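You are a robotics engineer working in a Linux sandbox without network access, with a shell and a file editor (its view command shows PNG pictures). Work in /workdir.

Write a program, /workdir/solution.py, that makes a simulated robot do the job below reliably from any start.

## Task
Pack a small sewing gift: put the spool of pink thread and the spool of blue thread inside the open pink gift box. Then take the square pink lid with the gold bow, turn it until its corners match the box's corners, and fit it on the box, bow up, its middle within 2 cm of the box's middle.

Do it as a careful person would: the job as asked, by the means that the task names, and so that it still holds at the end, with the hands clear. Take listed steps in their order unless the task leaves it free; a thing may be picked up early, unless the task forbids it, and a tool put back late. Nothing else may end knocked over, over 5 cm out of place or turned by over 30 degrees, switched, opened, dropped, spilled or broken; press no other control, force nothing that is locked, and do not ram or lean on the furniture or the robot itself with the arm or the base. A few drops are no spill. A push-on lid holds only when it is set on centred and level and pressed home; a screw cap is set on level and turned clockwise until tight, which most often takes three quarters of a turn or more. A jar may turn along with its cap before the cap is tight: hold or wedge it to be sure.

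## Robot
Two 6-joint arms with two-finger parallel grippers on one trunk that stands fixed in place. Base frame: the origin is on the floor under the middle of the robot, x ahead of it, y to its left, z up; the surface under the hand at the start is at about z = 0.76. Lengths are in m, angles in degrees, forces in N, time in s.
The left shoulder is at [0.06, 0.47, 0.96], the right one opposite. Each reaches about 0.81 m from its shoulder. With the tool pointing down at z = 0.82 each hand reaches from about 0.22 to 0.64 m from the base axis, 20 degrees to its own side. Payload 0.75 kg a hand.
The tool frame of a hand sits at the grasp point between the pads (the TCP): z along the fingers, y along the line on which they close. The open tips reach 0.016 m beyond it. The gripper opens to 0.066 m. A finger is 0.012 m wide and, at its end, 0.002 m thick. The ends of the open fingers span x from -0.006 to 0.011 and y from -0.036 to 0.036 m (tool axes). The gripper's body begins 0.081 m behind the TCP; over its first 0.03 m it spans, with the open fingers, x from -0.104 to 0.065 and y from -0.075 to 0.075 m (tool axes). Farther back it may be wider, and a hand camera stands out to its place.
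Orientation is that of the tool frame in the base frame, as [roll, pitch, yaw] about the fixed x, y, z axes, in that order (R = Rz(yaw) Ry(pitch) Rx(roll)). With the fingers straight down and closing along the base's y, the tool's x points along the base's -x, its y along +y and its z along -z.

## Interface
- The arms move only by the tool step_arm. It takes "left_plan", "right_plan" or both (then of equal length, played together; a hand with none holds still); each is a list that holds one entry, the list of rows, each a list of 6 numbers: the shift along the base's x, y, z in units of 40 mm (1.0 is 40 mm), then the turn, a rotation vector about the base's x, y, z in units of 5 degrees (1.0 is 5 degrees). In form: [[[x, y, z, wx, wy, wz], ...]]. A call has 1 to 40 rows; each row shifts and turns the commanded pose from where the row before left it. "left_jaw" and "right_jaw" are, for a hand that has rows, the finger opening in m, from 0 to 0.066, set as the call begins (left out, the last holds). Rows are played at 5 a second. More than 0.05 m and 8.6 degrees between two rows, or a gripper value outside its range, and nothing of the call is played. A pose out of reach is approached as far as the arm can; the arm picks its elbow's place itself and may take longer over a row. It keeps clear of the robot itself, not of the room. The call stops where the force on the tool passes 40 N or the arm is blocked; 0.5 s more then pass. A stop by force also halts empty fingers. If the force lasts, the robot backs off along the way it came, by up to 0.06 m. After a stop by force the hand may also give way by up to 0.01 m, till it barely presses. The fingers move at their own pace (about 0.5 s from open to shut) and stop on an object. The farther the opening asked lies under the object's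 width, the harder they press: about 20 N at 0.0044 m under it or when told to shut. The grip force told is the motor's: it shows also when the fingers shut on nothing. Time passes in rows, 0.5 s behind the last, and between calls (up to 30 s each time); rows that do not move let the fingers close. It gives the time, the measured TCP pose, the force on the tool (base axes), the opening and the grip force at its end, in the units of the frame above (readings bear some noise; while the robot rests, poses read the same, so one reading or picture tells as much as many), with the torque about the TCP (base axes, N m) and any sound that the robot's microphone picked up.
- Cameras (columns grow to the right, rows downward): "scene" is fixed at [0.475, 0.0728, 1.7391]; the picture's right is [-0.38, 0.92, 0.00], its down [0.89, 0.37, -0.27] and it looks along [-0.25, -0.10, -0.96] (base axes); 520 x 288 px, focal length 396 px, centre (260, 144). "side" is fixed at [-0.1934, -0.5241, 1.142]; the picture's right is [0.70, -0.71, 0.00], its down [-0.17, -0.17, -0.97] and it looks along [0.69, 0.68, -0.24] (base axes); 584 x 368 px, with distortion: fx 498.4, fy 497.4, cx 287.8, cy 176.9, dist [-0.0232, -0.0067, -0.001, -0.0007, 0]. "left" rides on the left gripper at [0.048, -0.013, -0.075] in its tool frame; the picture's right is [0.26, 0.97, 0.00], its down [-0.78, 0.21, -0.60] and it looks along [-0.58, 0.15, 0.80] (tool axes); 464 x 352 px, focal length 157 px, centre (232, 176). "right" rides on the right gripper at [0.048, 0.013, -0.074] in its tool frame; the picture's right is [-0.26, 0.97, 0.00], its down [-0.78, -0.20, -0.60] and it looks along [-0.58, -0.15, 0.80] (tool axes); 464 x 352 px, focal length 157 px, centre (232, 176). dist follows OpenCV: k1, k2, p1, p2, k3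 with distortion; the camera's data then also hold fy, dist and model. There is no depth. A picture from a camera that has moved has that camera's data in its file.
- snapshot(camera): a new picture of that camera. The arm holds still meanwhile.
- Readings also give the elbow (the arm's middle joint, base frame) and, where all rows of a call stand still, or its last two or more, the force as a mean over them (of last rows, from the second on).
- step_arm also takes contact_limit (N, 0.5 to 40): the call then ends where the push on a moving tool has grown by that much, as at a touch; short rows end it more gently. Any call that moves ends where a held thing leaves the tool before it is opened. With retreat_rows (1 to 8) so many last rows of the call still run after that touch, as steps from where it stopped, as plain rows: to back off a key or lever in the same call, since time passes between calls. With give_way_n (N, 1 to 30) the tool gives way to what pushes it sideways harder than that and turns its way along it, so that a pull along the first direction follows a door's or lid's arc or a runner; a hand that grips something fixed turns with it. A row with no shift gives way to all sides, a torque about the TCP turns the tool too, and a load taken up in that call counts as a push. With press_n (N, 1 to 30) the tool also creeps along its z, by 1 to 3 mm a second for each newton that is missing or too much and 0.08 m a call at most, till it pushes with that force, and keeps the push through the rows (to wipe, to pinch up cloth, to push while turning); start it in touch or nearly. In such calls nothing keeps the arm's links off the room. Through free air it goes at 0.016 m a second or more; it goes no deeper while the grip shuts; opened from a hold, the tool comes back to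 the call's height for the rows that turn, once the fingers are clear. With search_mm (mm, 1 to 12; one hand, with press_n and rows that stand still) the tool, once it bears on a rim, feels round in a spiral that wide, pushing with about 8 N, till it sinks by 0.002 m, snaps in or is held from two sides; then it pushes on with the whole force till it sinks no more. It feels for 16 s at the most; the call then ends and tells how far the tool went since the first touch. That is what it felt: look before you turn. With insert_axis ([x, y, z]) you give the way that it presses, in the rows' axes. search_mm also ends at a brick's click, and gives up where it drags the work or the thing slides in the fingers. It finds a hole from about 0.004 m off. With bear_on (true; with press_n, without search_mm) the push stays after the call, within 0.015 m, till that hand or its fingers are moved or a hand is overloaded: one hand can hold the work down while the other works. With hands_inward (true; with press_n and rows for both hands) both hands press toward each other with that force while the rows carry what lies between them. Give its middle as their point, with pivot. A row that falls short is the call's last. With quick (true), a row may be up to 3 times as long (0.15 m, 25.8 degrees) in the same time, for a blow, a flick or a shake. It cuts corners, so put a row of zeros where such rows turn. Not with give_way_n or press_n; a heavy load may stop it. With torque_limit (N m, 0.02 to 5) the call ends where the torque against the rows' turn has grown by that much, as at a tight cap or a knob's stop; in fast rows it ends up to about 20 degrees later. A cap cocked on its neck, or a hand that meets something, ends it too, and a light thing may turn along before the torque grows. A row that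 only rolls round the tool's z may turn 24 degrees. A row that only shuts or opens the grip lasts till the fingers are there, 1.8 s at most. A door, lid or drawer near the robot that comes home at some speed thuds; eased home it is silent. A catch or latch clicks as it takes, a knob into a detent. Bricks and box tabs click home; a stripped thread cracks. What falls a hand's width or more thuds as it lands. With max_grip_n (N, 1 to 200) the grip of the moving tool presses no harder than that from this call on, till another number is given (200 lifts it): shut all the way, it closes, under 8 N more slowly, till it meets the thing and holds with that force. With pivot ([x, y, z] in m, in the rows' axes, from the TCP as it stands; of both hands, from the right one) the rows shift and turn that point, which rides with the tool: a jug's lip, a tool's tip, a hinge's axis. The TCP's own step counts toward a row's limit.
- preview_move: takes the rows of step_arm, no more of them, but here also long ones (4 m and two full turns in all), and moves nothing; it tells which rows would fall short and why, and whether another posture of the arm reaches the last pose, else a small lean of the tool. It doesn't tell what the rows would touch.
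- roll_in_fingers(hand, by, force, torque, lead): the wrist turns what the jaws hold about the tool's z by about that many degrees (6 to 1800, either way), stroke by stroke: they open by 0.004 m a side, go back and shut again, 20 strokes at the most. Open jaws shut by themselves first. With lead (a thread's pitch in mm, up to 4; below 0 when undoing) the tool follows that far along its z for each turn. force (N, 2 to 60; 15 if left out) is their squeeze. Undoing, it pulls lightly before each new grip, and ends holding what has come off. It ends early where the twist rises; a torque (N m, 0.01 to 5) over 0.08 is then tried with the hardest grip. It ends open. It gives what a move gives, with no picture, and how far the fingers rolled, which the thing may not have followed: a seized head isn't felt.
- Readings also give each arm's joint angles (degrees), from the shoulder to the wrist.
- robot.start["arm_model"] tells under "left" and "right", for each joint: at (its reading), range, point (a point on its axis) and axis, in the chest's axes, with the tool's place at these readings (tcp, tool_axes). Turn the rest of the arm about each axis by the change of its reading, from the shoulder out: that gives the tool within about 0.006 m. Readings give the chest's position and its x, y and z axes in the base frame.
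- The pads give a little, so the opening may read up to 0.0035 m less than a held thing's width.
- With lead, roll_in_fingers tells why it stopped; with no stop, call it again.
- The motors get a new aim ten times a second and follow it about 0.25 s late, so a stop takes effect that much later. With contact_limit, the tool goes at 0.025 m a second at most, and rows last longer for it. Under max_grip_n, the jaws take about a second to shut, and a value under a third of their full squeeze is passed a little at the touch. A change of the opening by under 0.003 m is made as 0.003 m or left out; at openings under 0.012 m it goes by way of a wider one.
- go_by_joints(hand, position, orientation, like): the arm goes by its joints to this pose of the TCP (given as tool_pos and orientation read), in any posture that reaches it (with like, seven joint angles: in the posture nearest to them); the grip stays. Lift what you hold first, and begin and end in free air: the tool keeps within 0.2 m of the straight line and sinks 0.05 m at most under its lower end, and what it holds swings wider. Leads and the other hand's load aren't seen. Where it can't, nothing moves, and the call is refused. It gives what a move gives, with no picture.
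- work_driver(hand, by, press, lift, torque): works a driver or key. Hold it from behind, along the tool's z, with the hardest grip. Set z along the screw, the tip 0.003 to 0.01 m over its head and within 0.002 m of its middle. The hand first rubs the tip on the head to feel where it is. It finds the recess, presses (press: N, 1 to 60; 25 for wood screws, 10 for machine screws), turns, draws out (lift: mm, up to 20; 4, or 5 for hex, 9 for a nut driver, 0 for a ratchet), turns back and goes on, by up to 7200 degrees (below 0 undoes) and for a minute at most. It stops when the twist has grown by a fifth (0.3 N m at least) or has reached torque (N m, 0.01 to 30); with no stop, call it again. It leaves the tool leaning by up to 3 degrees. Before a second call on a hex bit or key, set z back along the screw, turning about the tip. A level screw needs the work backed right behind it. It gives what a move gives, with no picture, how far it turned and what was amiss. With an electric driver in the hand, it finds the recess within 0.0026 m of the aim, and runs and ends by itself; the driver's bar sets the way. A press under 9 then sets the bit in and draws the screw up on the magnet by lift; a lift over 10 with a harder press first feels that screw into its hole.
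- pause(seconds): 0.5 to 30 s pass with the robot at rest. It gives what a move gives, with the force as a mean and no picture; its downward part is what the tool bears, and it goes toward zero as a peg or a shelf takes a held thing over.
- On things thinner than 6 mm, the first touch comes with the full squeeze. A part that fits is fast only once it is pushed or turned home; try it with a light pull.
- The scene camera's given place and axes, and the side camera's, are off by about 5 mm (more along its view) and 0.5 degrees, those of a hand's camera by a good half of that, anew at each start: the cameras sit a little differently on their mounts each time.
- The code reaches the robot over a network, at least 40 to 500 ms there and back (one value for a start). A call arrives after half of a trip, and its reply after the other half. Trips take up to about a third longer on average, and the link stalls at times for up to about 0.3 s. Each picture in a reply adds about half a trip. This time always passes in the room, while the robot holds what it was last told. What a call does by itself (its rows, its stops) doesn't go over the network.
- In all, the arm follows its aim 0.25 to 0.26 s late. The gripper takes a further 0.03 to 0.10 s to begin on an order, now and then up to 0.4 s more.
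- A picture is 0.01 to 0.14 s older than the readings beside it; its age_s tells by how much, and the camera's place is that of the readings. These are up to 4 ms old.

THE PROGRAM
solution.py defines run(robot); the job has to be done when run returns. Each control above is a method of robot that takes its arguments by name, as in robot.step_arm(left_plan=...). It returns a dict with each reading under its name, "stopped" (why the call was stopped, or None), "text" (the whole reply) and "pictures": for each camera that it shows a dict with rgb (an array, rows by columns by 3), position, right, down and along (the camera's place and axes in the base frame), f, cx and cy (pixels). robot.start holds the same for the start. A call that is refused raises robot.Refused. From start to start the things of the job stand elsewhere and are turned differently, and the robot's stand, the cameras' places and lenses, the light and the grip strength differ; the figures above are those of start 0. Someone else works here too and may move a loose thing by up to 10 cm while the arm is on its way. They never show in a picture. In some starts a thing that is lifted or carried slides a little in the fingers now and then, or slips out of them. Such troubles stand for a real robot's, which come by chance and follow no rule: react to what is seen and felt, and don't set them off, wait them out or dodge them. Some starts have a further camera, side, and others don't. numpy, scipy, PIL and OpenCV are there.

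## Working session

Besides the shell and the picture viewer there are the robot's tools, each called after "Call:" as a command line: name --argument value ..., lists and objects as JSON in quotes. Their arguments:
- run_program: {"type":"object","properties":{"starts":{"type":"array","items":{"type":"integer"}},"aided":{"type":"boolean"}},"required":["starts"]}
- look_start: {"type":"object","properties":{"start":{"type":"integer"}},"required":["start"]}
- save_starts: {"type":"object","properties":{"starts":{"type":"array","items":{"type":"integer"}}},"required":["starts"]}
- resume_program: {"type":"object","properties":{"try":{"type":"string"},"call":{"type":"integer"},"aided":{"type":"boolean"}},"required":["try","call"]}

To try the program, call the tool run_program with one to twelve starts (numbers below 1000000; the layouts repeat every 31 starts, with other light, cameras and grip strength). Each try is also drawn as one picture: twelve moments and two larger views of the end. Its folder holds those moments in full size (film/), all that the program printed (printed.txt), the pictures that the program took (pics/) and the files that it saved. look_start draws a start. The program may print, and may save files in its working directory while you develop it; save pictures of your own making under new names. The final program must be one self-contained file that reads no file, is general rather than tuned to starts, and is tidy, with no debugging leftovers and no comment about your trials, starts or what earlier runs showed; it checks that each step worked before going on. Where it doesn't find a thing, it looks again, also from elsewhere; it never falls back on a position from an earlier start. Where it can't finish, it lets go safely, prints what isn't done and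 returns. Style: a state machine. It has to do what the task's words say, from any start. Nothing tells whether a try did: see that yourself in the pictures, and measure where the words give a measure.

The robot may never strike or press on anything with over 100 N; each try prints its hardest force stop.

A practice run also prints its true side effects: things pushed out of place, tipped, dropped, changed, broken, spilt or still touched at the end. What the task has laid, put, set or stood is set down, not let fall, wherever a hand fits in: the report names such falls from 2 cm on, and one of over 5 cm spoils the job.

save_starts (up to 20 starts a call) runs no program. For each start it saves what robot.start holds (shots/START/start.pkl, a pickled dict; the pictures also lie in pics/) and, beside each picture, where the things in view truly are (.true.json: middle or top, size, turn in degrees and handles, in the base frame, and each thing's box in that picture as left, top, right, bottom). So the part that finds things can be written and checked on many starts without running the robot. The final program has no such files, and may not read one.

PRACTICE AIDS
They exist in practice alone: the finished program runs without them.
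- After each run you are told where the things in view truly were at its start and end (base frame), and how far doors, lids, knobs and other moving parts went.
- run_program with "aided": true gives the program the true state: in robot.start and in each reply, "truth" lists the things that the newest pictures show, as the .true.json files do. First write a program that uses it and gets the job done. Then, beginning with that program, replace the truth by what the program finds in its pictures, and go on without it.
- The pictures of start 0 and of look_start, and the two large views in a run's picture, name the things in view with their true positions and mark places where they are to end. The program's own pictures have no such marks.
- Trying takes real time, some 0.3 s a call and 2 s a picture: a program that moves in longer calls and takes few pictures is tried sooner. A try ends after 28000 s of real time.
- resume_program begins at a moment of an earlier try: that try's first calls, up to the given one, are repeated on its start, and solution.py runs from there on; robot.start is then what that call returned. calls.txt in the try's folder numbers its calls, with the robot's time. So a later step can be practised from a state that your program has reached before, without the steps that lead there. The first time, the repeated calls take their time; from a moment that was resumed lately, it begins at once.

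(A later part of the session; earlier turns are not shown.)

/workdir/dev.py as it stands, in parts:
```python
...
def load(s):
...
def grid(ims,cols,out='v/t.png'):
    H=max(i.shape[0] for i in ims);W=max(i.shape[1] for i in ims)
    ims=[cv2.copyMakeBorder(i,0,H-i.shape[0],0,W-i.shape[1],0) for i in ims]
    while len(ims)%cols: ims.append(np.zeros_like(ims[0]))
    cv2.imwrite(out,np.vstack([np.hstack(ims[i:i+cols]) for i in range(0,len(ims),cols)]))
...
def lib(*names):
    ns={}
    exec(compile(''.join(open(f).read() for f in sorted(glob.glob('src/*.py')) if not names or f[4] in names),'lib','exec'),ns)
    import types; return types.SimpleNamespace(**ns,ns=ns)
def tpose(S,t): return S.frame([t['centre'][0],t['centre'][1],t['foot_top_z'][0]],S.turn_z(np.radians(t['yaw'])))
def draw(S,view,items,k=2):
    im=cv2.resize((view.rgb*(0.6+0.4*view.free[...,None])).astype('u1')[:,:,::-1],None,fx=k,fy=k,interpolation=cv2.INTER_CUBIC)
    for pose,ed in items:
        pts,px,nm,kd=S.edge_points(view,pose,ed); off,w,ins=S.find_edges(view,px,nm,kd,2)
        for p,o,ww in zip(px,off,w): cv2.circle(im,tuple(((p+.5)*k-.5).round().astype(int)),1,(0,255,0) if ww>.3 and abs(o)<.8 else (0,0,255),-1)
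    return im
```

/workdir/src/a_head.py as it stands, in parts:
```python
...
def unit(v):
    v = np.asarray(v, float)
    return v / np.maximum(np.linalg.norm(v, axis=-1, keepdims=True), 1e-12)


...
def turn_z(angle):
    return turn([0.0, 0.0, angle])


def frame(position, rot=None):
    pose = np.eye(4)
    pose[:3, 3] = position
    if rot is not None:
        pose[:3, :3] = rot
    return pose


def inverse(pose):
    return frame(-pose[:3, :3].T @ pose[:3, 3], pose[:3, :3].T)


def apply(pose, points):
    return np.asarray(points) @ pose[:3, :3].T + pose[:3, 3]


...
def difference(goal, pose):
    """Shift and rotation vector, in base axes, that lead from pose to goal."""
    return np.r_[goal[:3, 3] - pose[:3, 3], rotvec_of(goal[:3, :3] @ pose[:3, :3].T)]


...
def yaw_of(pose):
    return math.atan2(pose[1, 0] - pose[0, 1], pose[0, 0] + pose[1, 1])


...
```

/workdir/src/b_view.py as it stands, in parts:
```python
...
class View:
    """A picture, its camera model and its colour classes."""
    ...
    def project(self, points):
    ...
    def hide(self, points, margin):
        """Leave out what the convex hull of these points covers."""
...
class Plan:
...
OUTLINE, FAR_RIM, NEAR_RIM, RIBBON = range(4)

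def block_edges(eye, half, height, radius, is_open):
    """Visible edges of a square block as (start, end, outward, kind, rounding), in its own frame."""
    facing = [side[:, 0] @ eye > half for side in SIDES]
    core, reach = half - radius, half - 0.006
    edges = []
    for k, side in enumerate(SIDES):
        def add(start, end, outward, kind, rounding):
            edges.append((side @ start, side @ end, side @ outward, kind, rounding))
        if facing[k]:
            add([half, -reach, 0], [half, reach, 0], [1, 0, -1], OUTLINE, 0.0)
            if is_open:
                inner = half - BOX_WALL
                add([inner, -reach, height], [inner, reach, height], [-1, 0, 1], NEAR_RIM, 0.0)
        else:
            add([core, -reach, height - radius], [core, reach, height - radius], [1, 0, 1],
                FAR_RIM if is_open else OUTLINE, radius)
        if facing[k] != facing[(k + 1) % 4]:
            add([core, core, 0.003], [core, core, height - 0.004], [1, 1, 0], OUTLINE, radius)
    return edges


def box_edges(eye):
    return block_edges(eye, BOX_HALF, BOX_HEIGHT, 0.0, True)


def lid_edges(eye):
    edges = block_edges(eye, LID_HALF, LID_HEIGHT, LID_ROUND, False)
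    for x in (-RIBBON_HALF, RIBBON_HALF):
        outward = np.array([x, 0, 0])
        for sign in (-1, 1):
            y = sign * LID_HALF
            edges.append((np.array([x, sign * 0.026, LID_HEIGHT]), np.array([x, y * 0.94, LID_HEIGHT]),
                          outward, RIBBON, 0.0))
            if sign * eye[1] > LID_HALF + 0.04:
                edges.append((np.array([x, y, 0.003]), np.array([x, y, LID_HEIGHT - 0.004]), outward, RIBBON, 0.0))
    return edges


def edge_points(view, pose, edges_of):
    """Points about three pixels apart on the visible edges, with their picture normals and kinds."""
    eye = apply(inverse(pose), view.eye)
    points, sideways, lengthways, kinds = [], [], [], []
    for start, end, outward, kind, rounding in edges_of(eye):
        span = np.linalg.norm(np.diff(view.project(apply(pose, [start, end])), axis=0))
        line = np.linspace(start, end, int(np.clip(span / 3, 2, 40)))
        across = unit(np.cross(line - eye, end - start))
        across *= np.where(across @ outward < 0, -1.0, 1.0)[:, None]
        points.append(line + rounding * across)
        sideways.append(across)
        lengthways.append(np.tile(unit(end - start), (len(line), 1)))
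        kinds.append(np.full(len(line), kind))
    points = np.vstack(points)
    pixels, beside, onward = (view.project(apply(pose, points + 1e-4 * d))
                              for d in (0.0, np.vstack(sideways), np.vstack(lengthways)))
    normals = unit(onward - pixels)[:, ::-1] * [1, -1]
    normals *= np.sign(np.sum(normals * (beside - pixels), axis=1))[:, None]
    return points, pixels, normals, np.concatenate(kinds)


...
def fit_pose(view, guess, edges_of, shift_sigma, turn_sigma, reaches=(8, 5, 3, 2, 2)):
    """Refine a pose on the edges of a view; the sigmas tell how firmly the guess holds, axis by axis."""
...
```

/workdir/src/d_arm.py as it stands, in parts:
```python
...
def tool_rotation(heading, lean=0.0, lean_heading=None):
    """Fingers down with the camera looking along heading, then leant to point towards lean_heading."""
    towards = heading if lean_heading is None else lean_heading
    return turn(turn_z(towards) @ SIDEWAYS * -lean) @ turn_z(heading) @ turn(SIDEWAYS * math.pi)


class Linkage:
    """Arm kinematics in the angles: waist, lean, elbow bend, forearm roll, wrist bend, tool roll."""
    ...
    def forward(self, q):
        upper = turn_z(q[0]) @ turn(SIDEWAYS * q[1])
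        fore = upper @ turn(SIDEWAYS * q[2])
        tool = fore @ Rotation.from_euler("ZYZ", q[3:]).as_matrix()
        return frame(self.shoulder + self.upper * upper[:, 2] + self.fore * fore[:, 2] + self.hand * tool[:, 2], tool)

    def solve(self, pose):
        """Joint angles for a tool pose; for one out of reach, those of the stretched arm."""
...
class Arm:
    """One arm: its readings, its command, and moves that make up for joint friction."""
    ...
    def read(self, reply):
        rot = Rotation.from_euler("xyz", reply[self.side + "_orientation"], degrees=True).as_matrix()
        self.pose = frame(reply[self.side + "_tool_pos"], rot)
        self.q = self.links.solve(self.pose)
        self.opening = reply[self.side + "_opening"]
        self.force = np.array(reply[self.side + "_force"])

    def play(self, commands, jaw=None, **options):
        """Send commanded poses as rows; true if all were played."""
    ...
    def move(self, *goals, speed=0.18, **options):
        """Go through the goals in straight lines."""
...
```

Call:
run_program --starts '[3,6,9]' --aided true

```text
start 3: the program ran to its end; ended at 152 s after 124 calls; force stops 0; side effects: none; picture: runs/005_start3/film.png
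truly, at the start (base frame, m): thread spool middle [0.333, -0.213, 0.781], turned -62.0 degrees; gift box top [0.42, -0.011, 0.765], turned 103.0 degrees; thread spool middle [0.24, -0.083, 0.781], turned -86.0 degrees; box lid middle [0.403, 0.333, 0.786], turned 161.0 degrees; gift box middle [0.419, -0.011, 0.81], turned 103.0 degrees; thread spool middle [0.345, -0.275, 0.781], turned -90.0 degrees; left clip lever middle [0.562, -0.252, 0.788], turned to -1.4 degrees (shut -29.0, open 20.0); binder clip middle [0.549, -0.244, 0.78], turned -123.0 degrees
truly, at the end (base frame, m): thread spool middle [0.333, -0.213, 0.781], turned -62.0 degrees; gift box top [0.42, -0.011, 0.765], turned 103.0 degrees; thread spool middle [0.24, -0.083, 0.781], turned -86.0 degrees; box lid middle [0.403, 0.333, 0.786], turned 161.0 degrees; gift box middle [0.419, -0.011, 0.81], turned 103.0 degrees; thread spool middle [0.345, -0.275, 0.781], turned -90.0 degrees; right clip lever middle [0.564, -0.63, 0.788], turned to -1.3 degrees (shut -29.0, open 20.0); binder clip middle [0.552, -0.639, 0.78], turned -52.0 degrees
truly, parts that move: left clip lever turns from -29 (shut) to 20 (open) degrees: -1.4 at the start, -1.4 to -1.4 on the way, -1.4 at the end; right clip lever turns from -29 (shut) to 20 (open) degrees: -1.3 at the start, -1.3 to -1.3 on the way, -1.3 at the end; napkin box lid turns from 0 (shut) to 150 (open) degrees: -0 at the start, -0 to -0 on the way, -0 at the end
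.1  0.2] None
box right [-1.9 -3.3  2.8] [-0.8  0.7 -0.5] [4.7 3.9 3.2 5.5 1.6] [-0.   0.1 -0. ] None
box right [1.7 0.3 3.6] [ 1.  -2.1 -0.3] [4.  5.6 2.1 3.1 1. ] [ 0.   0.1 -0.1] None
box right [ 0.1 -1.  -3.1] [0.1 1.2 0. ] [3.3 1.4 0.8] [-0.2  0.   0. ] None
  small [ 0.4 -0.1 -0.6] [ 0.3 -0.2 -0.1] [0.8] [ 0.3 -0.2 -0.1] None
  small [-0.  -0.2  0.2] [ 0.1 -0.1 -0. ] [0.3] [ 0.1 -0.1 -0. ] None
  small [ 0.1 -0.5  0.4] [-0.1  0.1  0. ] [0.7] [-0.1  0.1  0. ] None
  small [ 0.6 -0.6 -0.1] [-0.1 -0.  -0.1] [0.8] [-0.1 -0.  -0.1] None
  small [-0.7  1.1  0.1] [ 0.1 -0.1  0. ] [1.3 0.3] [ 0.1 -0.1  0.1] None
  small [ 0.5  0.6 -0.1] [-0.   0.1 -0.1] [0.8] [-0.   0.1 -0.1] None
up [-1.1 -0.3  0.8] [ 0.2 -0.1 -0. ] [1.4] [ 0.2 -0.1 -0. ] None
obs [-1.6  0.   0.5] [-0.7  0.9  1.3] [1.7] [-0.7  0.9  1.3] None
obs [-0.8 -3.1  0.9] [-0.3 -0.3  0.2] [3.3] [-0.3 -0.3  0.2] None
obs [ 0.7  6.2 -0.5] [1.6 0.4 0. ] [6.3] [1.6 0.4 0. ] None
park [ 0.9 -2.3  6. ] [-0.1 -2.1 -0.1] [6.5] [-0.1 -2.1 -0.1] None
box left [-8.7  0.6 -7. ] [ 0.3  0.7 -1. ] [11.2  0.2] [0.  0.3 0.3] None
box left [ 4.1 -2.5 -5.5] [ 0.4 -0.3  0.3] [7.3 4.3 5.1 5.  2.9] [ 0.2  0.1 -0. ] None
box left [ 2.  -1.1 -4.9] [ 0.3 -0.6  0.5] [5.4 7.  2.3 2.6 2.7] [0.3 0.3 0.2] None
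box left [-1.4 -1.4  0. ] [ 0.6  1.6 -0.4] [2.  3.1 2.6 2.9 1.9] [-0.2 -0.1  0.1] None
box left [-0.4  0.8 -2.4] [-0.7 -0.7 -0.2] [2.6 0.9] [0.4 0.2 0.2] None
  small [ 0.6 -0.2  3. ] [-0.3 -0.2 -0.4] [3.  3.3 1.5 4.2 3.5 1.3 2.8] [-0.2 -0.   0.1] None
  small [0.2 1.  1.1] [ 0.1 -0.   0. ] [1.5 3.2 0.3] [ 0.1  0.2 -0. ] None
  small [-0.8 -1.1 -0.4] [ 0.  -0.  -0.1] [1.4 5.1 5.2 3.5 4.9 2.1 6.5] [-0.5 -0.4  0.3] None
  small [-0.5 -1.2  0.4] [-0.3 -0.2  0. ] [1.3 2.8 3.9 3.5 2.9 3.  2.1] [0.2 0.2 0.3] None
  small [-1.  -0.3 -3.6] [0.  0.3 0.1] [3.7 3.2 1.  1.3 1.5 0.7] [ 0.2  0.  -0.2] None
  small [ 0.6 -0.2  3.8] [-0.3 -0.3  0. ] [3.9 4.4 3.3 2.2 5.3 3.5 1.6] [-0.1 -0.2  0. ] None
up [ 1.  -0.2 -0.1] [0.1 0.2 0.3] [1.] [0.1 0.2 0.3] None
up [-0.5  1.9  6.7] [-0.4 -0.8 -0.3] [7.] [-0.4 -0.8 -0.3] None
lid [-1.9  1.  -1.5] [ 0.2  0.2 -0.3] [2.6 1.1 1.1 2.  1.2] [0.1 0.1 0.1] None
lid [ 2.2 -0.9  0.1] [ 0.5 -1.1  0.3] [2.4 0.7] [ 0.2 -0.3 -0.2] None
lid [-2.   0.9  0.6] [-0.5  2.6  0.5] [2.3 1.2 2.1 2.4 1.6] [ 0.3  0.2 -0. ] None
lid [-1.7 -0.5 -0.3] [-0.5 -1.3 -0.1] [1.8 0.7] [ 0.   0.1 -0. ] None
up [2.1 1.  2.9] [-0.1 -0.2  0.5] [3.7] [-0.1 -0.2  0.5] None
park [1.9 3.8 6.4] [ 0.1 -0.4  0. ] [7.7] [ 0.1 -0.4  0. ] None

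start 6: the program ran to its end; ended at 148 s after 126 calls; force stops 0; side effects: none; picture: runs/005_start6/film.png
truly, at the start (base frame, m): thread spool middle [0.406, -0.258, 0.781], turned 165.0 degrees; gift box top [0.368, 0.031, 0.764], turned -51.0 degrees; thread spool middle [0.258, -0.233, 0.781], turned -58.0 degrees; box lid middle [0.283, 0.341, 0.786], turned -89.0 degrees; gift box middle [0.368, 0.031, 0.808], turned -51.0 degrees; thread spool middle [0.345, -0.256, 0.781], turned -90.0 degrees; left clip lever middle [0.562, -0.252, 0.788], turned to -1.4 degrees (shut -29.0, open 20.0); binder clip middle [0.549, -0.244, 0.78], turned -123.0 degrees; napkin box lid middle [0.7, -0.307, 0.808], turned to -0.0 degrees (shut 0.0, open 150.0); ink pencil middle [0.687, -0.134, 0.768], turned -90.0 degrees; red stitched napkin middle [0.703, -0.305, 0.786], its own corners [[0.63, -0.261, 0.786], [0.629, -0.264, 0.786], [0.634, -0.263, 0.788], [0.634, -0.26, 0.788]], 27% lying open; clear napkin box middle [0.704, -0.306, 0.795], turned -76.0 degrees; ink pencil middle [0.688, -0.123, 0.768], turned -90.0 degrees; ink pencil middle [0.69, -0.112, 0.768], turned -90.0 degrees; ink pencil middle [0.687, -0.102, 0.768], turned -90.0 degrees; ink pencil middle [0.688, -0.091, 0.768], turned -90.0 degrees
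truly, at the end (base frame, m): thread spool middle [0.406, -0.258, 0.781], turned 165.0 degrees; gift box top [0.338, 0.097, 0.764], turned -47.0 degrees; thread spool middle [0.258, -0.233, 0.781], turned -58.0 degrees; box lid middle [0.283, 0.341, 0.786], turned -89.0 degrees; gift box middle [0.338, 0.097, 0.808], turned -47.0 degrees; thread spool middle [0.345, -0.256, 0.781], turned -90.0 degrees; right clip lever middle [0.564, -0.63, 0.788], turned to -1.3 degrees (shut -29.0, open 20.0); binder clip middle [0.551, -0.639, 0.78], turned -52.0 degrees
truly, parts that move: left clip lever turns from -29 (shut) to 20 (open) degrees: -1.4 at the start, -1.4 to -1.4 on the way, -1.4 at the end; napkin box lid turns from 0 (shut) to 150 (open) degrees: -0 at the start, -0 to -0 on the way, -0 at the end; right clip lever turns from -29 (shut) to 20 (open) degrees: -1.3 at the start, -1.3 to -1.3 on the way, -1.3 at the end
.9 1. ] [ 0.2 -0.1 -0.3] None
box right [-1.9 -0.5  9.6] [0.3 0.7 0.1] [ 9.8 11.5  2.   1.5  2.7] [-0.4  0.2 -0.4] None
box right [-0.1  1.8 -7.7] [-0.3 -1.2 -0.2] [ 7.9 11.4  2.4  0.4] [-0.1  0.1 -0.1] None
box right [-0.8 -0.8 -1.7] [0.5 0.8 0.5] [2.  1.4 1. ] [-0.  -0.2  0.2] None
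  small [-0.6 -0.   1.7] [ 0.3 -0.2  0. ] [1.8 2.3 1.6 0.8] [ 0.3 -0.2  0. ] None
  small [-0.1 -2.  -1. ] [ 0.1  0.  -0.1] [2.2 0.9] [-0.2  0.2 -0.1] None
  small [-1.2 -0.   3.1] [ 0.1 -0.2  0.1] [3.3 3.5 2.8 2.3 2.6 3.1 2.5] [ 0.3 -0.2 -0.4] None
  small [-0.4 -0.2 -2.1] [-0.2  0.1 -0. ] [2.2 2.  2.  3.2 3.2 0.5] [-0.1  0.1  0.1] None
  small [-0.4 -0.1 -2.4] [ 0.  -0.1 -0. ] [2.4 2.  2.1 1.9 2.1 2.4 4.9] [ 0.3 -0.2  0. ] None
  small [ 1.  -0.5 -1.5] [0. 0. 0.] [1.8 1.5 0.9] [ 0.1 -0.2 -0. ] None
up [-0.2  0.8  2.3] [-0.  -0.   0.1] [2.4] [-0.  -0.   0.1] None
obs [-2.9 -2.6  2.7] [-0.2  0.6  0.7] [4.7] [-0.2  0.6  0.7] None
obs [-1.2 -3.4 -0.2] [-0.3 -0.1 -0. ] [3.6] [-0.3 -0.1 -0. ] None
obs [ 0.2  6.2 -1.1] [1.2 0.4 0.4] [6.3] [1.2 0.4 0.4] None
park [ 0.  -1.5  6.2] [-0.6 -1.8 -0.1] [6.4] [-0.6 -1.8 -0.1] None
box left [-6.1 -2.5 -0.7] [-0.5  0.2 -1. ] [6.6 0.9] [ 0.  -0.   0.3] None
box left [-1.1  0.3 -5.9] [ 0.6 -0.   0.1] [6.  1.5 1.6 2.3 0.6] [-0.2 -0.1 -0.1] None
box left [-0.4  0.3 -2.6] [ 0.4 -0.9  0.2] [2.6 0.4] [ 0.2  0.1 -0.1] None
box left [ 0.2  0.9 -1.1] [1.  2.1 0. ] [1.4 2.  0.9] [ 0.1 -0.3  0.1] None
box left [ 2.4 -1.   3.9] [-1.5 -1.   0.2] [4.7 5.  1.1 0.6] [-0.1 -0.1  0.1] None
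  small [ 0.4 -0.6  0.2] [-0.3 -0.2  0.1] [0.8] [-0.3 -0.2  0.1] None
  small [-0.1  0.2 -0.1] [0. 0. 0.] [0.3] [0. 0. 0.] None
  small [-1.2  0.3 -0.5] [ 0.2  0.3 -0.1] [1.3 1.1 1.1 0.8] [ 0.4 -0.2 -0. ] None
  small [1.  0.5 0.5] [ 0.1  0.1 -0. ] [1.2 1.2 1.7 1. ] [ 0.1  0.1 -0. ] None
  small [-0.2 -1.6 -1.1] [-0.1 -0.1  0. ] [1.9 1.1 2.1 2.1 1.2 1.  2.1] [-0.1 -0.4 -0.1] None
  small [-0.3 -0.2  0.1] [ 0.1  0.1 -0. ] [0.4] [ 0.1  0.1 -0. ] None
up [ 1.  -1.  -0.4] [0.1 0.1 0.1] [1.5] [0.1 0.1 0.1] None
up [0.6 1.3 7.5] [-0.6 -0.9  0.1] [7.6] [-0.6 -0.9  0.1] None
lid [-3.   4.   0.1] [ 0.1  0.  -0.3] [5.  2.8 2.7 0.6] [ 0.2 -0.  -0. ] None
lid [-0.6  0.  -2.2] [ 1.1 -0.9 -0.2] [2.3 0.4] [ 0.1 -0.1  0.3] None
lid [0.8 0.8 6.3] [-1.1  1.4  0.4] [6.4 2.3 3.2 1.1 1.5] [ 0.1 -0.1 -0. ] None
lid [-1.5 -0.1 -0.3] [-0.6 -0.9 -0.4] [1.5 1.3 0.7] [-0.2  0.1  0.1] None
up [2.4 0.5 0.4] [0.  0.1 0.6] [2.5] [0.  0.1 0.6] None
park [2.  1.6 0.3] [0.2 0.2 0.3] [2.6] [0.2 0.2 0.3] None

start 9: the program ran to its end; ended at 158 s after 131 calls; force stops 0; side effects: none; picture: runs/005_start9/film.png
truly, at the start (base frame, m): thread spool middle [0.491, -0.064, 0.781], turned -105.0 degrees; gift box top [0.347, 0.038, 0.764], turned -35.0 degrees; thread spool middle [0.395, -0.124, 0.781], turned 69.0 degrees; box lid middle [0.324, 0.247, 0.786], turned 74.0 degrees; gift box middle [0.347, 0.038, 0.808], turned -35.0 degrees; thread spool middle [0.395, -0.283, 0.781], turned -90.0 degrees; left clip lever middle [0.612, -0.302, 0.788], turned to -1.4 degrees (shut -29.0, open 20.0); binder clip middle [0.599, -0.294, 0.78], turned -123.0 degrees
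truly, at the end (base frame, m): thread spool middle [0.491, -0.064, 0.781], turned -105.0 degrees; gift box top [0.347, 0.038, 0.764], turned -35.0 degrees; thread spool middle [0.395, -0.124, 0.781], turned 69.0 degrees; box lid middle [0.324, 0.247, 0.786], turned 74.0 degrees; gift box middle [0.347, 0.038, 0.808], turned -35.0 degrees; thread spool middle [0.395, -0.283, 0.781], turned -90.0 degrees
truly, parts that move: left clip lever turns from -29 (shut) to 20 (open) degrees: -1.4 at the start, -1.4 to -1.4 on the way, -1.4 at the end
-0.3] None
box right [-1.5  1.5  0. ] [-0.9  0.9  0.4] [2.1 1. ] [-0.3  0.   0.2] None
box right [ 2.7 -1.  -0.6] [ 1.1 -2.1 -0.5] [3.  3.2 2.9 1.9 1.5] [-0.3  0.2  0.2] None
box right [-2.6  0.9 -0.6] [0.3 1.2 0.2] [2.8 2.8 3.4 1.7 1.7] [-0.2 -0.2  0.2] None
  small [-0.2 -0.2 -0.6] [ 0.1 -0.   0. ] [0.7] [ 0.1 -0.   0. ] None
  small [0.2 0.3 0.6] [ 0.2 -0.1 -0. ] [0.7] [ 0.2 -0.1 -0. ] None
  small [-0.3  1.   2.6] [0.  0.1 0. ] [2.8 1.6 1.  2.8 2.5 3.1 1.2] [-0.1  0.   0. ] None
  small [ 0.1 -1.1 -0.4] [-0.2  0.1 -0.1] [1.2 1.3 2.  2.1 4.5 3.  0.9] [ 0.  -0.1  0.1] None
  small [-0.3 -0.3 -1. ] [-0.   0.  -0.1] [1.1 0.6] [-0.   0.  -0.1] None
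  small [1.3 0.6 0.3] [ 0.1 -0.  -0. ] [1.5 2.7 1.4 0.7] [ 0.1 -0.   0.2] None
up [0.5 0.5 2. ] [ 0.3 -0.1 -0.1] [2.1] [ 0.3 -0.1 -0.1] None
obs [-4.  -0.3  0.9] [-0.7  1.   1.1] [4.1] [-0.7  1.   1.1] None
obs [ 0.6 -4.9 -1.7] [-1.  -0.1  0.1] [5.2] [-1.  -0.1  0.1] None
obs [-4.7 10.1  0.6] [2.4 0.9 1.1] [11.2] [2.4 0.9 1.1] None
park [ 1.7 -0.8  4.6] [ 0.  -2.   0.2] [5.] [ 0.  -2.   0.2] None
box left [-8.3  0.7 -3.3] [-0.2  0.4 -0.8] [8.9 1.4 2.  0.9] [0.1 0.1 0.1] None
box left [-1.4 -1.1 -7.1] [0.5 0.1 0.2] [7.3 2.  2.3 1.6 1.5] [0.3 0.1 0.1] None
box left [ 2.9 -1.4  0.4] [-0.  -0.9  0.5] [3.2 1.3 2.9 3.8 2.4] [ 0.4  0.  -0.3] None
box left [-2.3  3.3 -6.2] [ 1.7  2.1 -0. ] [7.4 4.3 3.9 1.1 0.9] [ 0.3  0.  -0.2] None
box left [-0.8  0.3 -0.5] [-1.1 -0.1  0. ] [1.  1.3 1. ] [ 0.1 -0.1 -0.3] None
  small [ 0.6 -0.5  3.2] [-0.3 -0.2  0.3] [3.3 2.3 1.1 3.  1.7 1.5 2. ] [-0.1 -0.2 -0.4] None
  small [-0.1 -1.1  1.3] [-0.  -0.1 -0.1] [1.7 0.8] [-0.  -0.1 -0.1] None
  small [-1.5  0.9 -2.1] [0.2 0.2 0.6] [2.7 1. ] [ 0.   0.1 -0. ] None
  small [ 1.2 -1.3  1.7] [-0.2 -0.1 -0.1] [2.4 1.3 2.1 1.8 1.6 1.7 1.2] [0.  0.1 0.1] None
  small [-0.2  0.7 -1.2] [0.2 0.  0. ] [1.4 0.8] [ 0.1 -0.1  0. ] None
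  small [ 0.7 -0.9  2.3] [-0.1 -0.1 -0. ] [2.6 0.3] [-0.1 -0.1 -0. ] None
up [ 0.1  0.4 -0.7] [-0.1  0.2  0.3] [0.8] [-0.1  0.2  0.3] None
up [1.9 0.1 4.1] [-0.2 -0.7 -0.1] [4.5] [-0.2 -0.7 -0.1] None
lid [-2.   2.6 -0.5] [ 0.2  0.1 -0.1] [3.3 1.1 1.8 1.6 1.2] [0.1 0.2 0.1] None
lid [ 3.9 -1.8  2.5] [-0.1 -1.7  0.2] [5.  3.6 1.7 2.4 1.7] [0.5 0.6 0.5] None
lid [ 1.  -0.5  2.2] [ 0.   1.5 -0.5] [2.5 0.8] [-0.   0.2  0.2] None
lid [-1.7  0.3 -1.5] [-0.8 -0.8 -0.5] [2.3 2.2 0.5] [ 0.2  0.4 -0.3] None
up [1.8 0.  1.4] [-0.1 -0.2  0.5] [2.3] [-0.1 -0.2  0.5] None
park [0.2 2.4 3.6] [ 0.2 -0.5  0.4] [4.3] [ 0.2 -0.5  0.4] None
```

```bash
cd /workdir; python3 - <<'E'
import re
s=open('src/b_view.py').read()
s=s.replace('''def block_edges(eye, half, height, radius, is_open):''','''def block_edges(eye, focal, half, height, radius, is_open):''')
s=s.replace('''        if facing[k]:
            add([half, -reach, 0], [half, reach, 0], [1, 0, -1], OUTLINE, 0.0)
            if is_open:
''','''        if facing[k]:
            breadth = focal * np.linalg.norm(unit(side @ [half, 0, 0] - eye) - unit(side @ [half, 0, height] - eye))
            sliver = is_open and breadth < 3.5
            add([half, -reach, 0], [half, reach, 0], [1, 0, -1], FAR_RIM if sliver else OUTLINE, 0.0)
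            if is_open and not sliver:
''')
s=s.replace('''def box_edges(eye):
    return block_edges(eye, ''','''def box_edges(eye, focal):
    return block_edges(eye, focal, ''').replace('''def lid_edges(eye):
    edges = block_edges(eye, ''','''def lid_edges(eye, focal):
    edges = block_edges(eye, focal, ''').replace('edges_of(eye):','edges_of(eye, view.focal[0]):')
open('src/b_view.py','w').write(s)
E
cat > src/c_hand.py <<'E'

# ---------------------------------------------------------------- the hand's shape

# A finger's sections along the tool's z: (z, least x, greatest x, inner y, outer y), y from the pad.
FINGER = ((0.016, -0.006, 0.008, 0.0, 0.002), (-0.005, -0.014, 0.015, 0.002, 0.012),
          (-0.025, -0.020, 0.021, 0.005, 0.021), (-0.048, -0.027, 0.031, 0.007, 0.027),
          (-0.080, -0.022, 0.022, 0.008, 0.027))
# Rail, gripper body, camera and bracket as (x range, y range, z range).
BODY = (((-0.025, 0.025), (-0.076, 0.076), (-0.102, -0.078)), ((-0.042, 0.030), (-0.035, 0.035), (-0.200, -0.090)),
        ((0.030, 0.065), (-0.026, 0.026), (-0.100, -0.072)), ((-0.120, -0.040), (-0.028, 0.028), (-0.135, -0.088)))


def finger_corners(opening, sign):
    return np.array([[[x, sign * (opening / 2 + y), z] for x in (x0, x1) for y in (y0, y1)]
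                     for z, x0, x1, y0, y1 in FINGER])


def hand_parts(opening):
    """Corners of the convex parts of a hand, in the tool frame."""
    parts = [corners[k:k + 2].reshape(-1, 3) for corners in (finger_corners(opening, s) for s in (-1, 1))
             for k in range(len(FINGER) - 1)]
    return parts + [np.stack(np.meshgrid(*block), -1).reshape(-1, 3) for block in BODY]


def hide_fingers(view, tool, opening):
    for part in hand_parts(opening)[:-len(BODY)]:
        view.hide(apply(tool, part), 5)

E
cat > t2.py <<'E'
from dev import *
import sys
S=lib('a','b','c','d'); ims=[]
for s in (3,9,6):
    T,L=pickle.load(open(f'runs/005_start{s}/log.pkl','rb')); st=load(s)[0]
    if s==6: T['gift box'].update(centre=[.338,.097,0],yaw=-47)
    for tag,side,pose,op,pic in L[1:]:
        v=S.View(pic); hide=S.hide_fingers(v,pose,op); k=S.Linkage(st,side)
        name,se,ed,per=('box lid',S.search_lid,S.lid_edges,180) if tag=='lid' else ('gift box',S.search_box,S.box_edges,90)
        t=tpose(S,T[name]); c=t[:3,3]
        sc,p=se(v,((c[0]-.06,c[0]+.06),(c[1]-.06,c[1]+.06)))
        f=S.fit_pose(v,p,ed,.03,[6,6,10],(14,10,6,4,3,2,2))
        n=round((S.yaw_of(f.pose)-S.yaw_of(t))/np.radians(per)); t=t@S.frame([0,0,0],S.turn_z(n*np.radians(per)))
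        true=t@S.inverse(f.pose)@pose; d=S.difference(true,pose)
        print(s,tag.ljust(9),f'{sc:.2f} sup {f.support:.2f} n{f.count:3d}','dp',(d[:3]*1000).round(0),'dr',np.degrees(d[3:]).round(1),'dq',np.degrees(k.solve(true)-k.solve(pose)).round(1),np.degrees(f.spread[3:]).round(2))
        if s==9: ims.append(draw(S,v,[(f.pose,ed)],1))
grid(ims[:8]+ims[9:13],4)
E
python3 t2.py | sed 's/  */ /g'
cat > exp.py <<'E'

import pickle
def run(robot):
    a=Arm(robot,'left'); b=Arm(robot,'right'); LOG=[]
    b.move(frame([0.26,-0.52,1.05],tool_rotation(0)))
    a.move(frame([0.36,0.03,0.97],tool_rotation(-0.97)))
    q=a.links.solve(a.command)
    for j,st,n in((2,.07,16),(2,-.07,20),(0,.05,10),(0,-.05,12),(4,.07,10),(1,.1,10)):
        for i in range(n):
            q=q.copy(); q[j]+=math.radians(st); a.play([a.links.forward(q)]); LOG.append((j,q,a.q))
        for i in range(2): a.play([a.command]*3); LOG.append((-1,q,a.q))
    pickle.dump(LOG,open('log.pkl','wb'))
E
cat src/a_head.py src/d_arm.py exp.py > solution.py
```

```text
3 box right 0.63 sup 0.94 n 90 dp [5. 5. 7.] dr [ 2.9 3.5 -3.5] dq [-2. 1. -2.4 4.5 1.4 0.5] [0.19 0.2 0.23]
3 box right 0.81 sup 0.86 n109 dp [ 3. 15. 3.] dr [ 0.4 2.7 -3.5] dq [ 0.1 4.2 -7.3 1.8 4.4 3.7] [0.31 0.14 0.15]
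3 box right 0.85 sup 0.95 n157 dp [3. 9. 3.] dr [ 2.8 2.5 -3. ] dq [-0.8 1.4 -2.6 3.3 0.6 2.1] [0.09 0.14 0.09]
3 box right 0.78 sup 0.98 n129 dp [ 5. -0. 2.] dr [ 3.7 3.7 -2.8] dq [-2.4 0.2 -0.3 5.2 -0.3 0.1] [0.41 0.15 0.13]
3 box right 0.64 sup 0.96 n145 dp [5. 3. 3.] dr [ 3. 3.3 -3.4] dq [-1.8 0.9 -2.1 4.4 0.8 0.9] [0.22 0.09 0.08]
3 obs 0.38 sup 0.16 n 18 dp [ 10. -66. -5.] dr [ 1.3 4.5 18.3] dq [-10.3 9.3 -11.8 -6.4 25.5 -11.5] [3.44 1.08 1.4 ]
3 obs 0.42 sup 0.15 n 17 dp [-45. -56. -9.] dr [2. 1.1 5.3] dq [-10. -6.3 11. -0.9 12.1 -10. ] [2.26 2.65 6.76]
3 obs 0.66 sup 0.99 n129 dp [10. 4. 10.] dr [ 2.3 2.2 -4.5] dq [-0.6 0.4 -1.4 2. -0.6 3.9] [0.1 0.19 0.15]
3 box left 0.60 sup 0.96 n 85 dp [ 9. -3. 3.] dr [-1.6 3.2 3.8] dq [ 2.1 1.8 -2.7 -3.3 1.6 -1. ] [0.18 0.25 0.27]
3 box left 0.67 sup 0.99 n121 dp [ 7. -5. -2.] dr [-1.3 2.4 4. ] dq [ 1.1 2.3 -3.4 -2.2 1.4 -2.9] [0.11 0.3 0.13]
3 box left 0.70 sup 0.92 n149 dp [ 8. 1. -4.] dr [-1.7 2.9 3.8] dq [ 1.9 1.1 -1. -3. 0.3 -1.9] [0.13 0.1 0.09]
3 box left 0.79 sup 0.97 n135 dp [ 2. -10. -2.] dr [-1.1 2.2 4. ] dq [ 0.2 2.5 -3.8 -1.7 1.7 -3.8] [0.09 0.34 0.12]
3 box left 0.59 sup 0.97 n145 dp [ 7. -4. -2.] dr [-1.3 2.5 4.1] dq [ 1.1 2.2 -3.5 -2.4 1.7 -2.8] [0.09 0.34 0.08]
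3 lid 0.95 sup 0.97 n168 dp [ 4. 0. -3.] dr [-2. -0.2 4.1] dq [ 1.2 0.3 0.2 -1.9 -1.5 -2.1] [0.34 0.25 0.06]
3 lid 0.98 sup 0.96 n166 dp [-0. 4. -3.] dr [-2. -0.1 4.1] dq [ 1.6 -0.6 1.5 -2. -1.7 -1.7] [0.28 0.26 0.07]
3 lid 0.96 sup 0.96 n164 dp [ 2. -6. -3.] dr [-1.9 -0.1 4.1] dq [ 0.2 0.4 0.1 -1.9 -1.4 -3.1] [0.3 0.25 0.07]
3 lid 0.87 sup 0.93 n153 dp [ 4. 0. -3.] dr [-1.8 -0.3 4.4] dq [ 1.1 0.4 0.1 -1.9 -1.4 -2.2] [0.23 0.17 0.06]
9 box right 0.68 sup 0.90 n 76 dp [ 2. -5. 1.] dr [-2.7 -0.6 1.4] dq [-0. 0.5 -1.2 -1.5 2.8 -1.2] [0.3 0.34 0.4 ]
9 box right 0.76 sup 0.92 n106 dp [ 3. -3. 2.] dr [-2.8 -0.5 1.1] dq [ 0.2 1.2 -2.5 -1.7 3.4 -0.9] [0.27 0.35 0.2 ]
9 box right 0.81 sup 0.83 n102 dp [ 6. -4. 1.] dr [-2.6 -0.6 1.1] dq [-0.2 1.5 -2.8 -1.6 3.2 -1.3] [0.21 0.24 0.14]
9 box right 0.79 sup 0.90 n122 dp [ 3. -1. 2.] dr [-2.4 -0.1 1.1] dq [ 0. 1.5 -2.9 -1.1 3.4 -1.1] [0.23 0.3 0.12]
9 box right 0.72 sup 0.88 n136 dp [ 3. -4. 2.] dr [-2.8 -0.6 1.2] dq [ 0.2 0.9 -2.2 -1.8 3.4 -0.8] [0.19 0.25 0.12]
9 obs 0.68 sup 0.84 n123 dp [-4. -2. -2.] dr [-1.9 -0.4 1.9] dq [ 0.3 -0. -0.7 -3.2 1.2 1.2] [0.14 0.12 0.14]
9 obs 0.67 sup 0.88 n133 dp [-4. -1. -2.] dr [-1.4 -0.5 2.4] dq [-0.2 -0. -0.4 -4.5 1.2 2. ] [0.13 0.15 0.17]
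9 obs 0.72 sup 0.85 n139 dp [-2. -3. -2.] dr [-2.4 -0.5 1.7] dq [ 0.4 0.3 -1.2 -3.2 1.9 1.2] [0.11 0.1 0.11]
9 box left 0.45 sup 0.90 n 79 dp [ 3. 10. -2.] dr [ 2.9 3. -0.6] dq [ 2.5 1.4 -1.7 -1.9 4.5 3.6] [0.22 0.23 0.27]
9 box left 0.55 sup 0.96 n107 dp [ 6. 10. -2.] dr [ 2.9 3.5 -1. ] dq [ 2.1 2. -2.7 -1.7 5.1 3.4] [0.27 0.19 0.17]
9 box left 0.68 sup 0.97 n126 dp [ 5. 9. -3.] dr [ 2.5 3.8 -1.1] dq [ 2.2 1.9 -2.5 -2.2 4.8 3.6] [0.38 0.26 0.13]
9 box left 0.66 sup 0.96 n137 dp [ 7. 8. -3.] dr [ 3.2 3.2 -0.9] dq [ 1.9 2.5 -3.3 -1.3 5.3 2.9] [0.12 0.13 0.11]
9 box left 0.44 sup 0.90 n124 dp [ 5. 11. -3.] dr [ 2.9 3.5 -0.7] dq [ 2. 1.7 -2.5 -1.7 5.2 3.2] [0.22 0.15 0.12]
9 lid 0.95 sup 1.00 n154 dp [-0. 8. -1.] dr [ 1.2 3.5 -0.4] dq [ 1.8 1.3 -1.4 -1.2 3.6 2.7] [0.29 0.31 0.08]
9 lid 0.92 sup 0.98 n161 dp [-1. 6. -1.] dr [ 1.3 3.4 -0.4] dq [ 1.3 1.4 -1.5 -1.2 3.6 2.2] [0.24 0.32 0.07]
9 lid 0.93 sup 0.93 n139 dp [ 3. 9. -1.] dr [ 1.3 3.4 -0.4] dq [ 2. 1.6 -1.7 -1.2 3.6 2.9] [0.28 0.37 0.09]
9 lid 0.86 sup 0.94 n159 dp [ 1. 9. -0.] dr [ 1.3 3.5 -0.2] dq [ 1.9 1.2 -1.5 -1.3 3.9 2.8] [0.18 0.19 0.06]
6 box right 0.40 sup 0.97 n 96 dp [-16. 60. 5.] dr [-1.2 -0.3 8.5] dq [ 5.9 8.6 -11.3 0.1 3.6 -2.7] [0.21 0.2 0.24]
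6 box right 0.61 sup 1.00 n124 dp [-22. 63. 3.] dr [-0.7 0.5 9. ] dq [ 5.1 12. -20.6 0.8 9.6 -3.9] [0.26 0.19 0.14]
6 box right 0.55 sup 0.98 n154 dp [-23. 67. 3.] dr [-1.3 0.1 9. ] dq [ 5.7 13.2 -22.7 0. 10.7 -3.4] [0.11 0.12 0.09]
6 box right 0.58 sup 0.98 n129 dp [-22. 61. 3.] dr [-0.2 0.6 9.1] dq [ 5. 11.2 -19.2 1.1 8.5 -4.1] [0.32 0.21 0.12]
6 box right 0.60 sup 0.95 n138 dp [-25. 64. 3.] dr [-0.6 0.6 9.1] dq [ 5. 12.3 -22.4 0.9 11. -4.1] [0.23 0.16 0.1 ]
6 obs 0.41 sup 0.18 n 23 dp [-130. 53. 8.] dr [ -4.5 0.9 -38.8] dq [ 42.4 -14.3 12.9 -96. -27.1 144.3] [0.48 1.04 0.75]
6 obs 0.37 sup 0.20 n 28 dp [-95. 74. 17.] dr [ -5.4 0.4 -40.3] dq [ 44.6 4.3 -12.1 -148.1 13.1 197.6] [0.36 0.86 0.47]
6 obs 0.49 sup 0.97 n157 dp [-19. 70. 4.] dr [-0.3 -2.4 8.7] dq [ 8.1 7.6 -12. -3.2 2.2 2.2] [0.09 0.1 0.11]
6 box left 0.44 sup 1.00 n 86 dp [-37. 59. -2.] dr [ 2.8 -1.3 1.1] dq [ -1.9 -12.9 10.5 4. 4.1 -4. ] [0.31 0.31 0.36]
6 box left 0.45 sup 0.54 n 68 dp [-42. 53. -4.] dr [ 2.7 -1.2 1.4] dq [ -2.2 -11.4 15.7 3.3 -2.5 -4.3] [0.56 0.6 0.37]
6 box left 0.37 sup 0.98 n131 dp [-34. 65. -5.] dr [ 2.2 -1. 1.3] dq [ 0.3 -12.5 17.3 2.4 -3.6 -1.6] [0.22 0.25 0.1 ]
6 box left 0.40 sup 0.39 n 58 dp [-58. 33. -4.] dr [ 3. -1.5 1.4] dq [-6.2 -9.6 13.5 4.3 -1.8 -8.5] [0.75 0.78 0.37]
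6 box left 0.62 sup 1.00 n 92 dp [ 2. 4. -4.] dr [ 1.9 -1.5 -3.3] dq [-0.2 0.2 0.4 2. -0. 2.6] [0.41 0.31 0.14]
6 lid 0.96 sup 0.98 n168 dp [ 1. 6. -3.] dr [ 1.9 -0.4 -3.3] dq [-0.2 0.3 0.4 2.1 -0.2 2.2] [0.25 0.28 0.07]
6 lid 0.96 sup 0.97 n162 dp [-3. 5. -3.] dr [ 1.6 -0.4 -3.4] dq [-0.7 -0.3 1. 1.8 -0.3 1.9] [0.24 0.31 0.07]
6 lid 0.92 sup 0.88 n137 dp [ 4. 2. -3.] dr [ 2.5 -0.6 -3.3] dq [-1.1 1.2 -0.5 2.8 -0. 0.9] [0.28 0.4 0.09]
6 lid 0.87 sup 0.94 n167 dp [ 1. 6. -3.] dr [ 1.5 -0.2 -3.6] dq [ 0.2 0.4 0.3 1.8 -0.1 2.7] [0.18 0.18 0.06]
```

View /workdir/v/t.png

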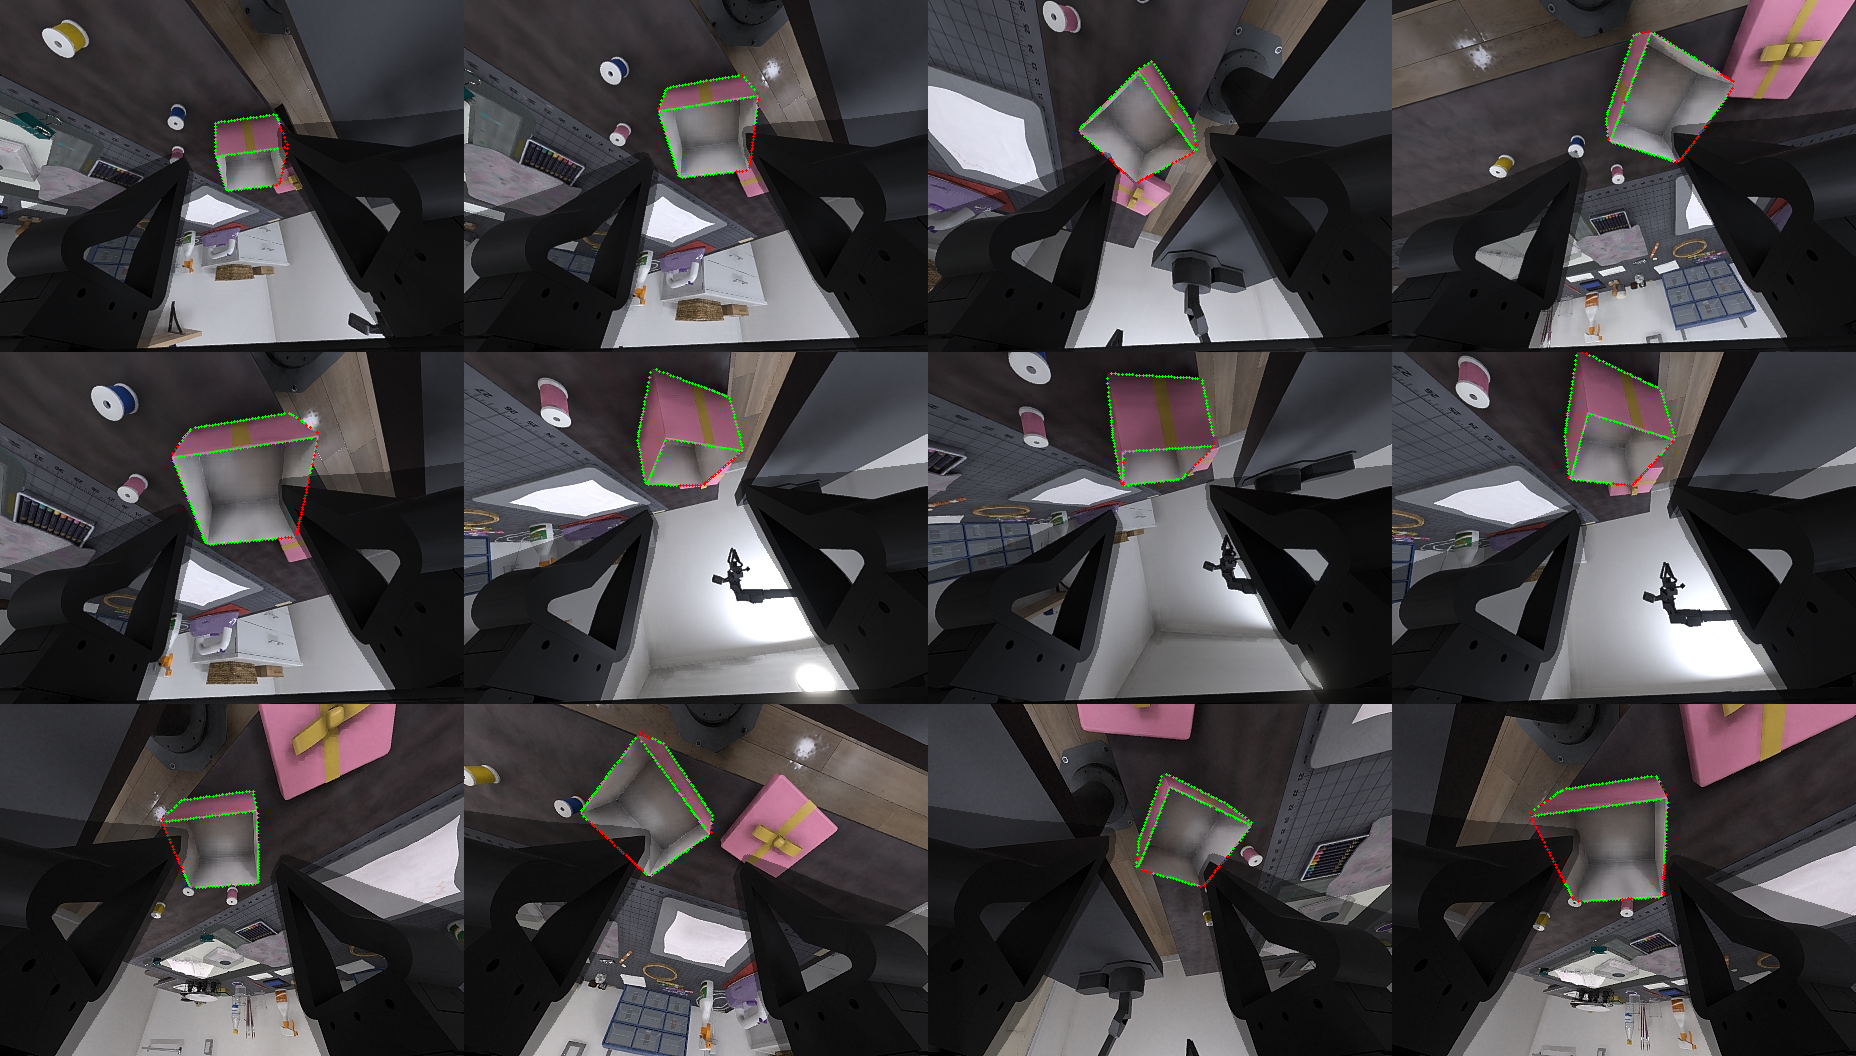

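Call:
run_program --starts '[3]' --aided true

```text
start 3: the program ran to its end; ended at 86 s after 92 calls; force stops 0; side effects: none; picture: runs/006_start3/film.png
truly, at the start (base frame, m): thread spool middle [0.333, -0.213, 0.781], turned -62.0 degrees; gift box top [0.42, -0.011, 0.765], turned 103.0 degrees; thread spool middle [0.24, -0.083, 0.781], turned -86.0 degrees; box lid middle [0.403, 0.333, 0.786], turned 161.0 degrees; gift box middle [0.419, -0.011, 0.81], turned 103.0 degrees; thread spool middle [0.345, -0.275, 0.781], turned -90.0 degrees; left clip lever middle [0.562, -0.252, 0.788], turned to -1.4 degrees (shut -29.0, open 20.0); binder clip middle [0.549, -0.244, 0.78], turned -123.0 degrees
truly, at the end (base frame, m): thread spool middle [0.333, -0.213, 0.781], turned -62.0 degrees; gift box top [0.42, -0.011, 0.765], turned 103.0 degrees; thread spool middle [0.24, -0.083, 0.781], turned -86.0 degrees; box lid middle [0.403, 0.333, 0.786], turned 161.0 degrees; gift box middle [0.419, -0.011, 0.81], turned 103.0 degrees; thread spool middle [0.345, -0.275, 0.781], turned -90.0 degrees; ink pencil middle [0.687, -0.038, 0.768], turned -90.0 degrees; ink pencil middle [0.69, -0.049, 0.768], turned -90.0 degrees; ink pencil middle [0.688, -0.059, 0.768], turned -90.0 degrees; ink pencil middle [0.687, -0.07, 0.768], turned -90.0 degrees; binder clip middle [0.549, -0.244, 0.78], turned -123.0 degrees; left clip lever middle [0.562, -0.252, 0.788], turned to -1.4 degrees (shut -29.0, open 20.0); ink pencil middle [0.69, -0.08, 0.768], turned -90.0 degrees; ink pencil middle [0.688, -0.091, 0.768], turned -90.0 degrees; ink pencil middle [0.687, -0.102, 0.768], turned -90.0 degrees; pencil tin middle [0.69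, -0.085, 0.769], turned -90.0 degrees
truly, parts that move: left clip lever turns from -29 (shut) to 20 (open) degrees: -1.4 at the start, -1.4 to -1.4 on the way, -1.4 at the end; right clip lever turns from -29 (shut) to 20 (open) degrees: -1.3 at the start, -1.3 to -1.3 on the way, -1.3 at the end
```

```bash
cd /workdir; python3 - <<'E'
from dev import *
S=lib('a','b','c','d')
L=pickle.load(open('runs/006_start3/log.pkl','rb'))
q0=L[0][2]; c0=L[0][1]
D=np.degrees(np.array([x[2]-q0 for x in L])); 
i=0
while i<len(L):
    j=L[i][0]; k=i
    while k<len(L) and L[k][0]==j: k+=1
    print('joint',j,' '.join(f'{v:.2f}' for v in D[i:k+2,j]),'| others ptp',np.ptp(D[i:k+2],axis=0)); i=k+2
ims=[]
for s,h in((3,'right'),(9,'right'),(9,'left')):
    T,LL=pickle.load(open(f'runs/005_start{s}/log.pkl','rb'))
    tag,side,pose,op,pic=[x for x in LL if x[1]==h][5 if h=='right' else 8]
    v=S.View(pic); k=4
    im=cv2.resize((255*(v.rgb/255)**.6).astype('u1')[90:240,:,::-1],None,fx=k,fy=k,interpolation=cv2.INTER_CUBIC)
    for sg in(-1,1):
        for p in v.project(S.apply(pose,S.finger_corners(op,sg)[0])): cv2.circle(im,tuple(((p+.5-[0,90])*k).astype(int)),2,(0,0,255),-1)
    ims.append(im[40:500,400:1560]); print(S.apply(S.inverse(pose),v.eye)*1000)
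grid(ims,1)
E
```

```text
joint 2 0.00 -0.08 -0.15 -0.17 -0.20 -0.14 -0.14 0.02 -0.05 -0.06 -0.06 -0.18 0.01 -0.01 0.04 -0.05 0.03 0.16 | others ptp [0.23 0.63 0.36 0.1  0.54 0.2 ]
joint 2 0.05 0.05 -0.21 -0.30 -0.31 -0.48 -0.63 -0.42 -0.38 -0.29 -0.32 -0.32 -0.42 -0.46 -0.72 -0.79 -1.26 -1.18 -1.16 -1.10 -1.08 -1.08 | others ptp [0.07 0.25 1.32 0.3  0.49 0.07]
joint 0 0.22 0.23 0.25 0.28 0.42 0.43 0.52 0.55 0.56 0.69 0.71 0.70 | others ptp [0.49 0.18 0.33 0.01 0.3  0.34]
joint 0 0.71 0.71 0.70 0.65 0.64 0.58 0.51 0.46 0.45 0.40 0.39 0.31 0.31 0.30 | others ptp [0.42 0.1  0.17 0.01 0.08 0.2 ]
joint 4 0.11 0.11 0.09 0.47 0.42 0.50 0.55 0.39 0.92 0.96 0.84 0.89 | others ptp [0.17 0.11 0.37 0.1  0.88 0.08]
joint 1 0.85 0.81 0.91 0.85 0.88 0.90 0.90 0.90 1.18 1.20 1.24 1.28 | others ptp [0.06 0.47 0.54 0.2  0.44 0.05]
[ 50.01  13.11 -73.64]
[ 49.3   12.74 -74.02]
[ 48.65 -13.22 -75.24]
```

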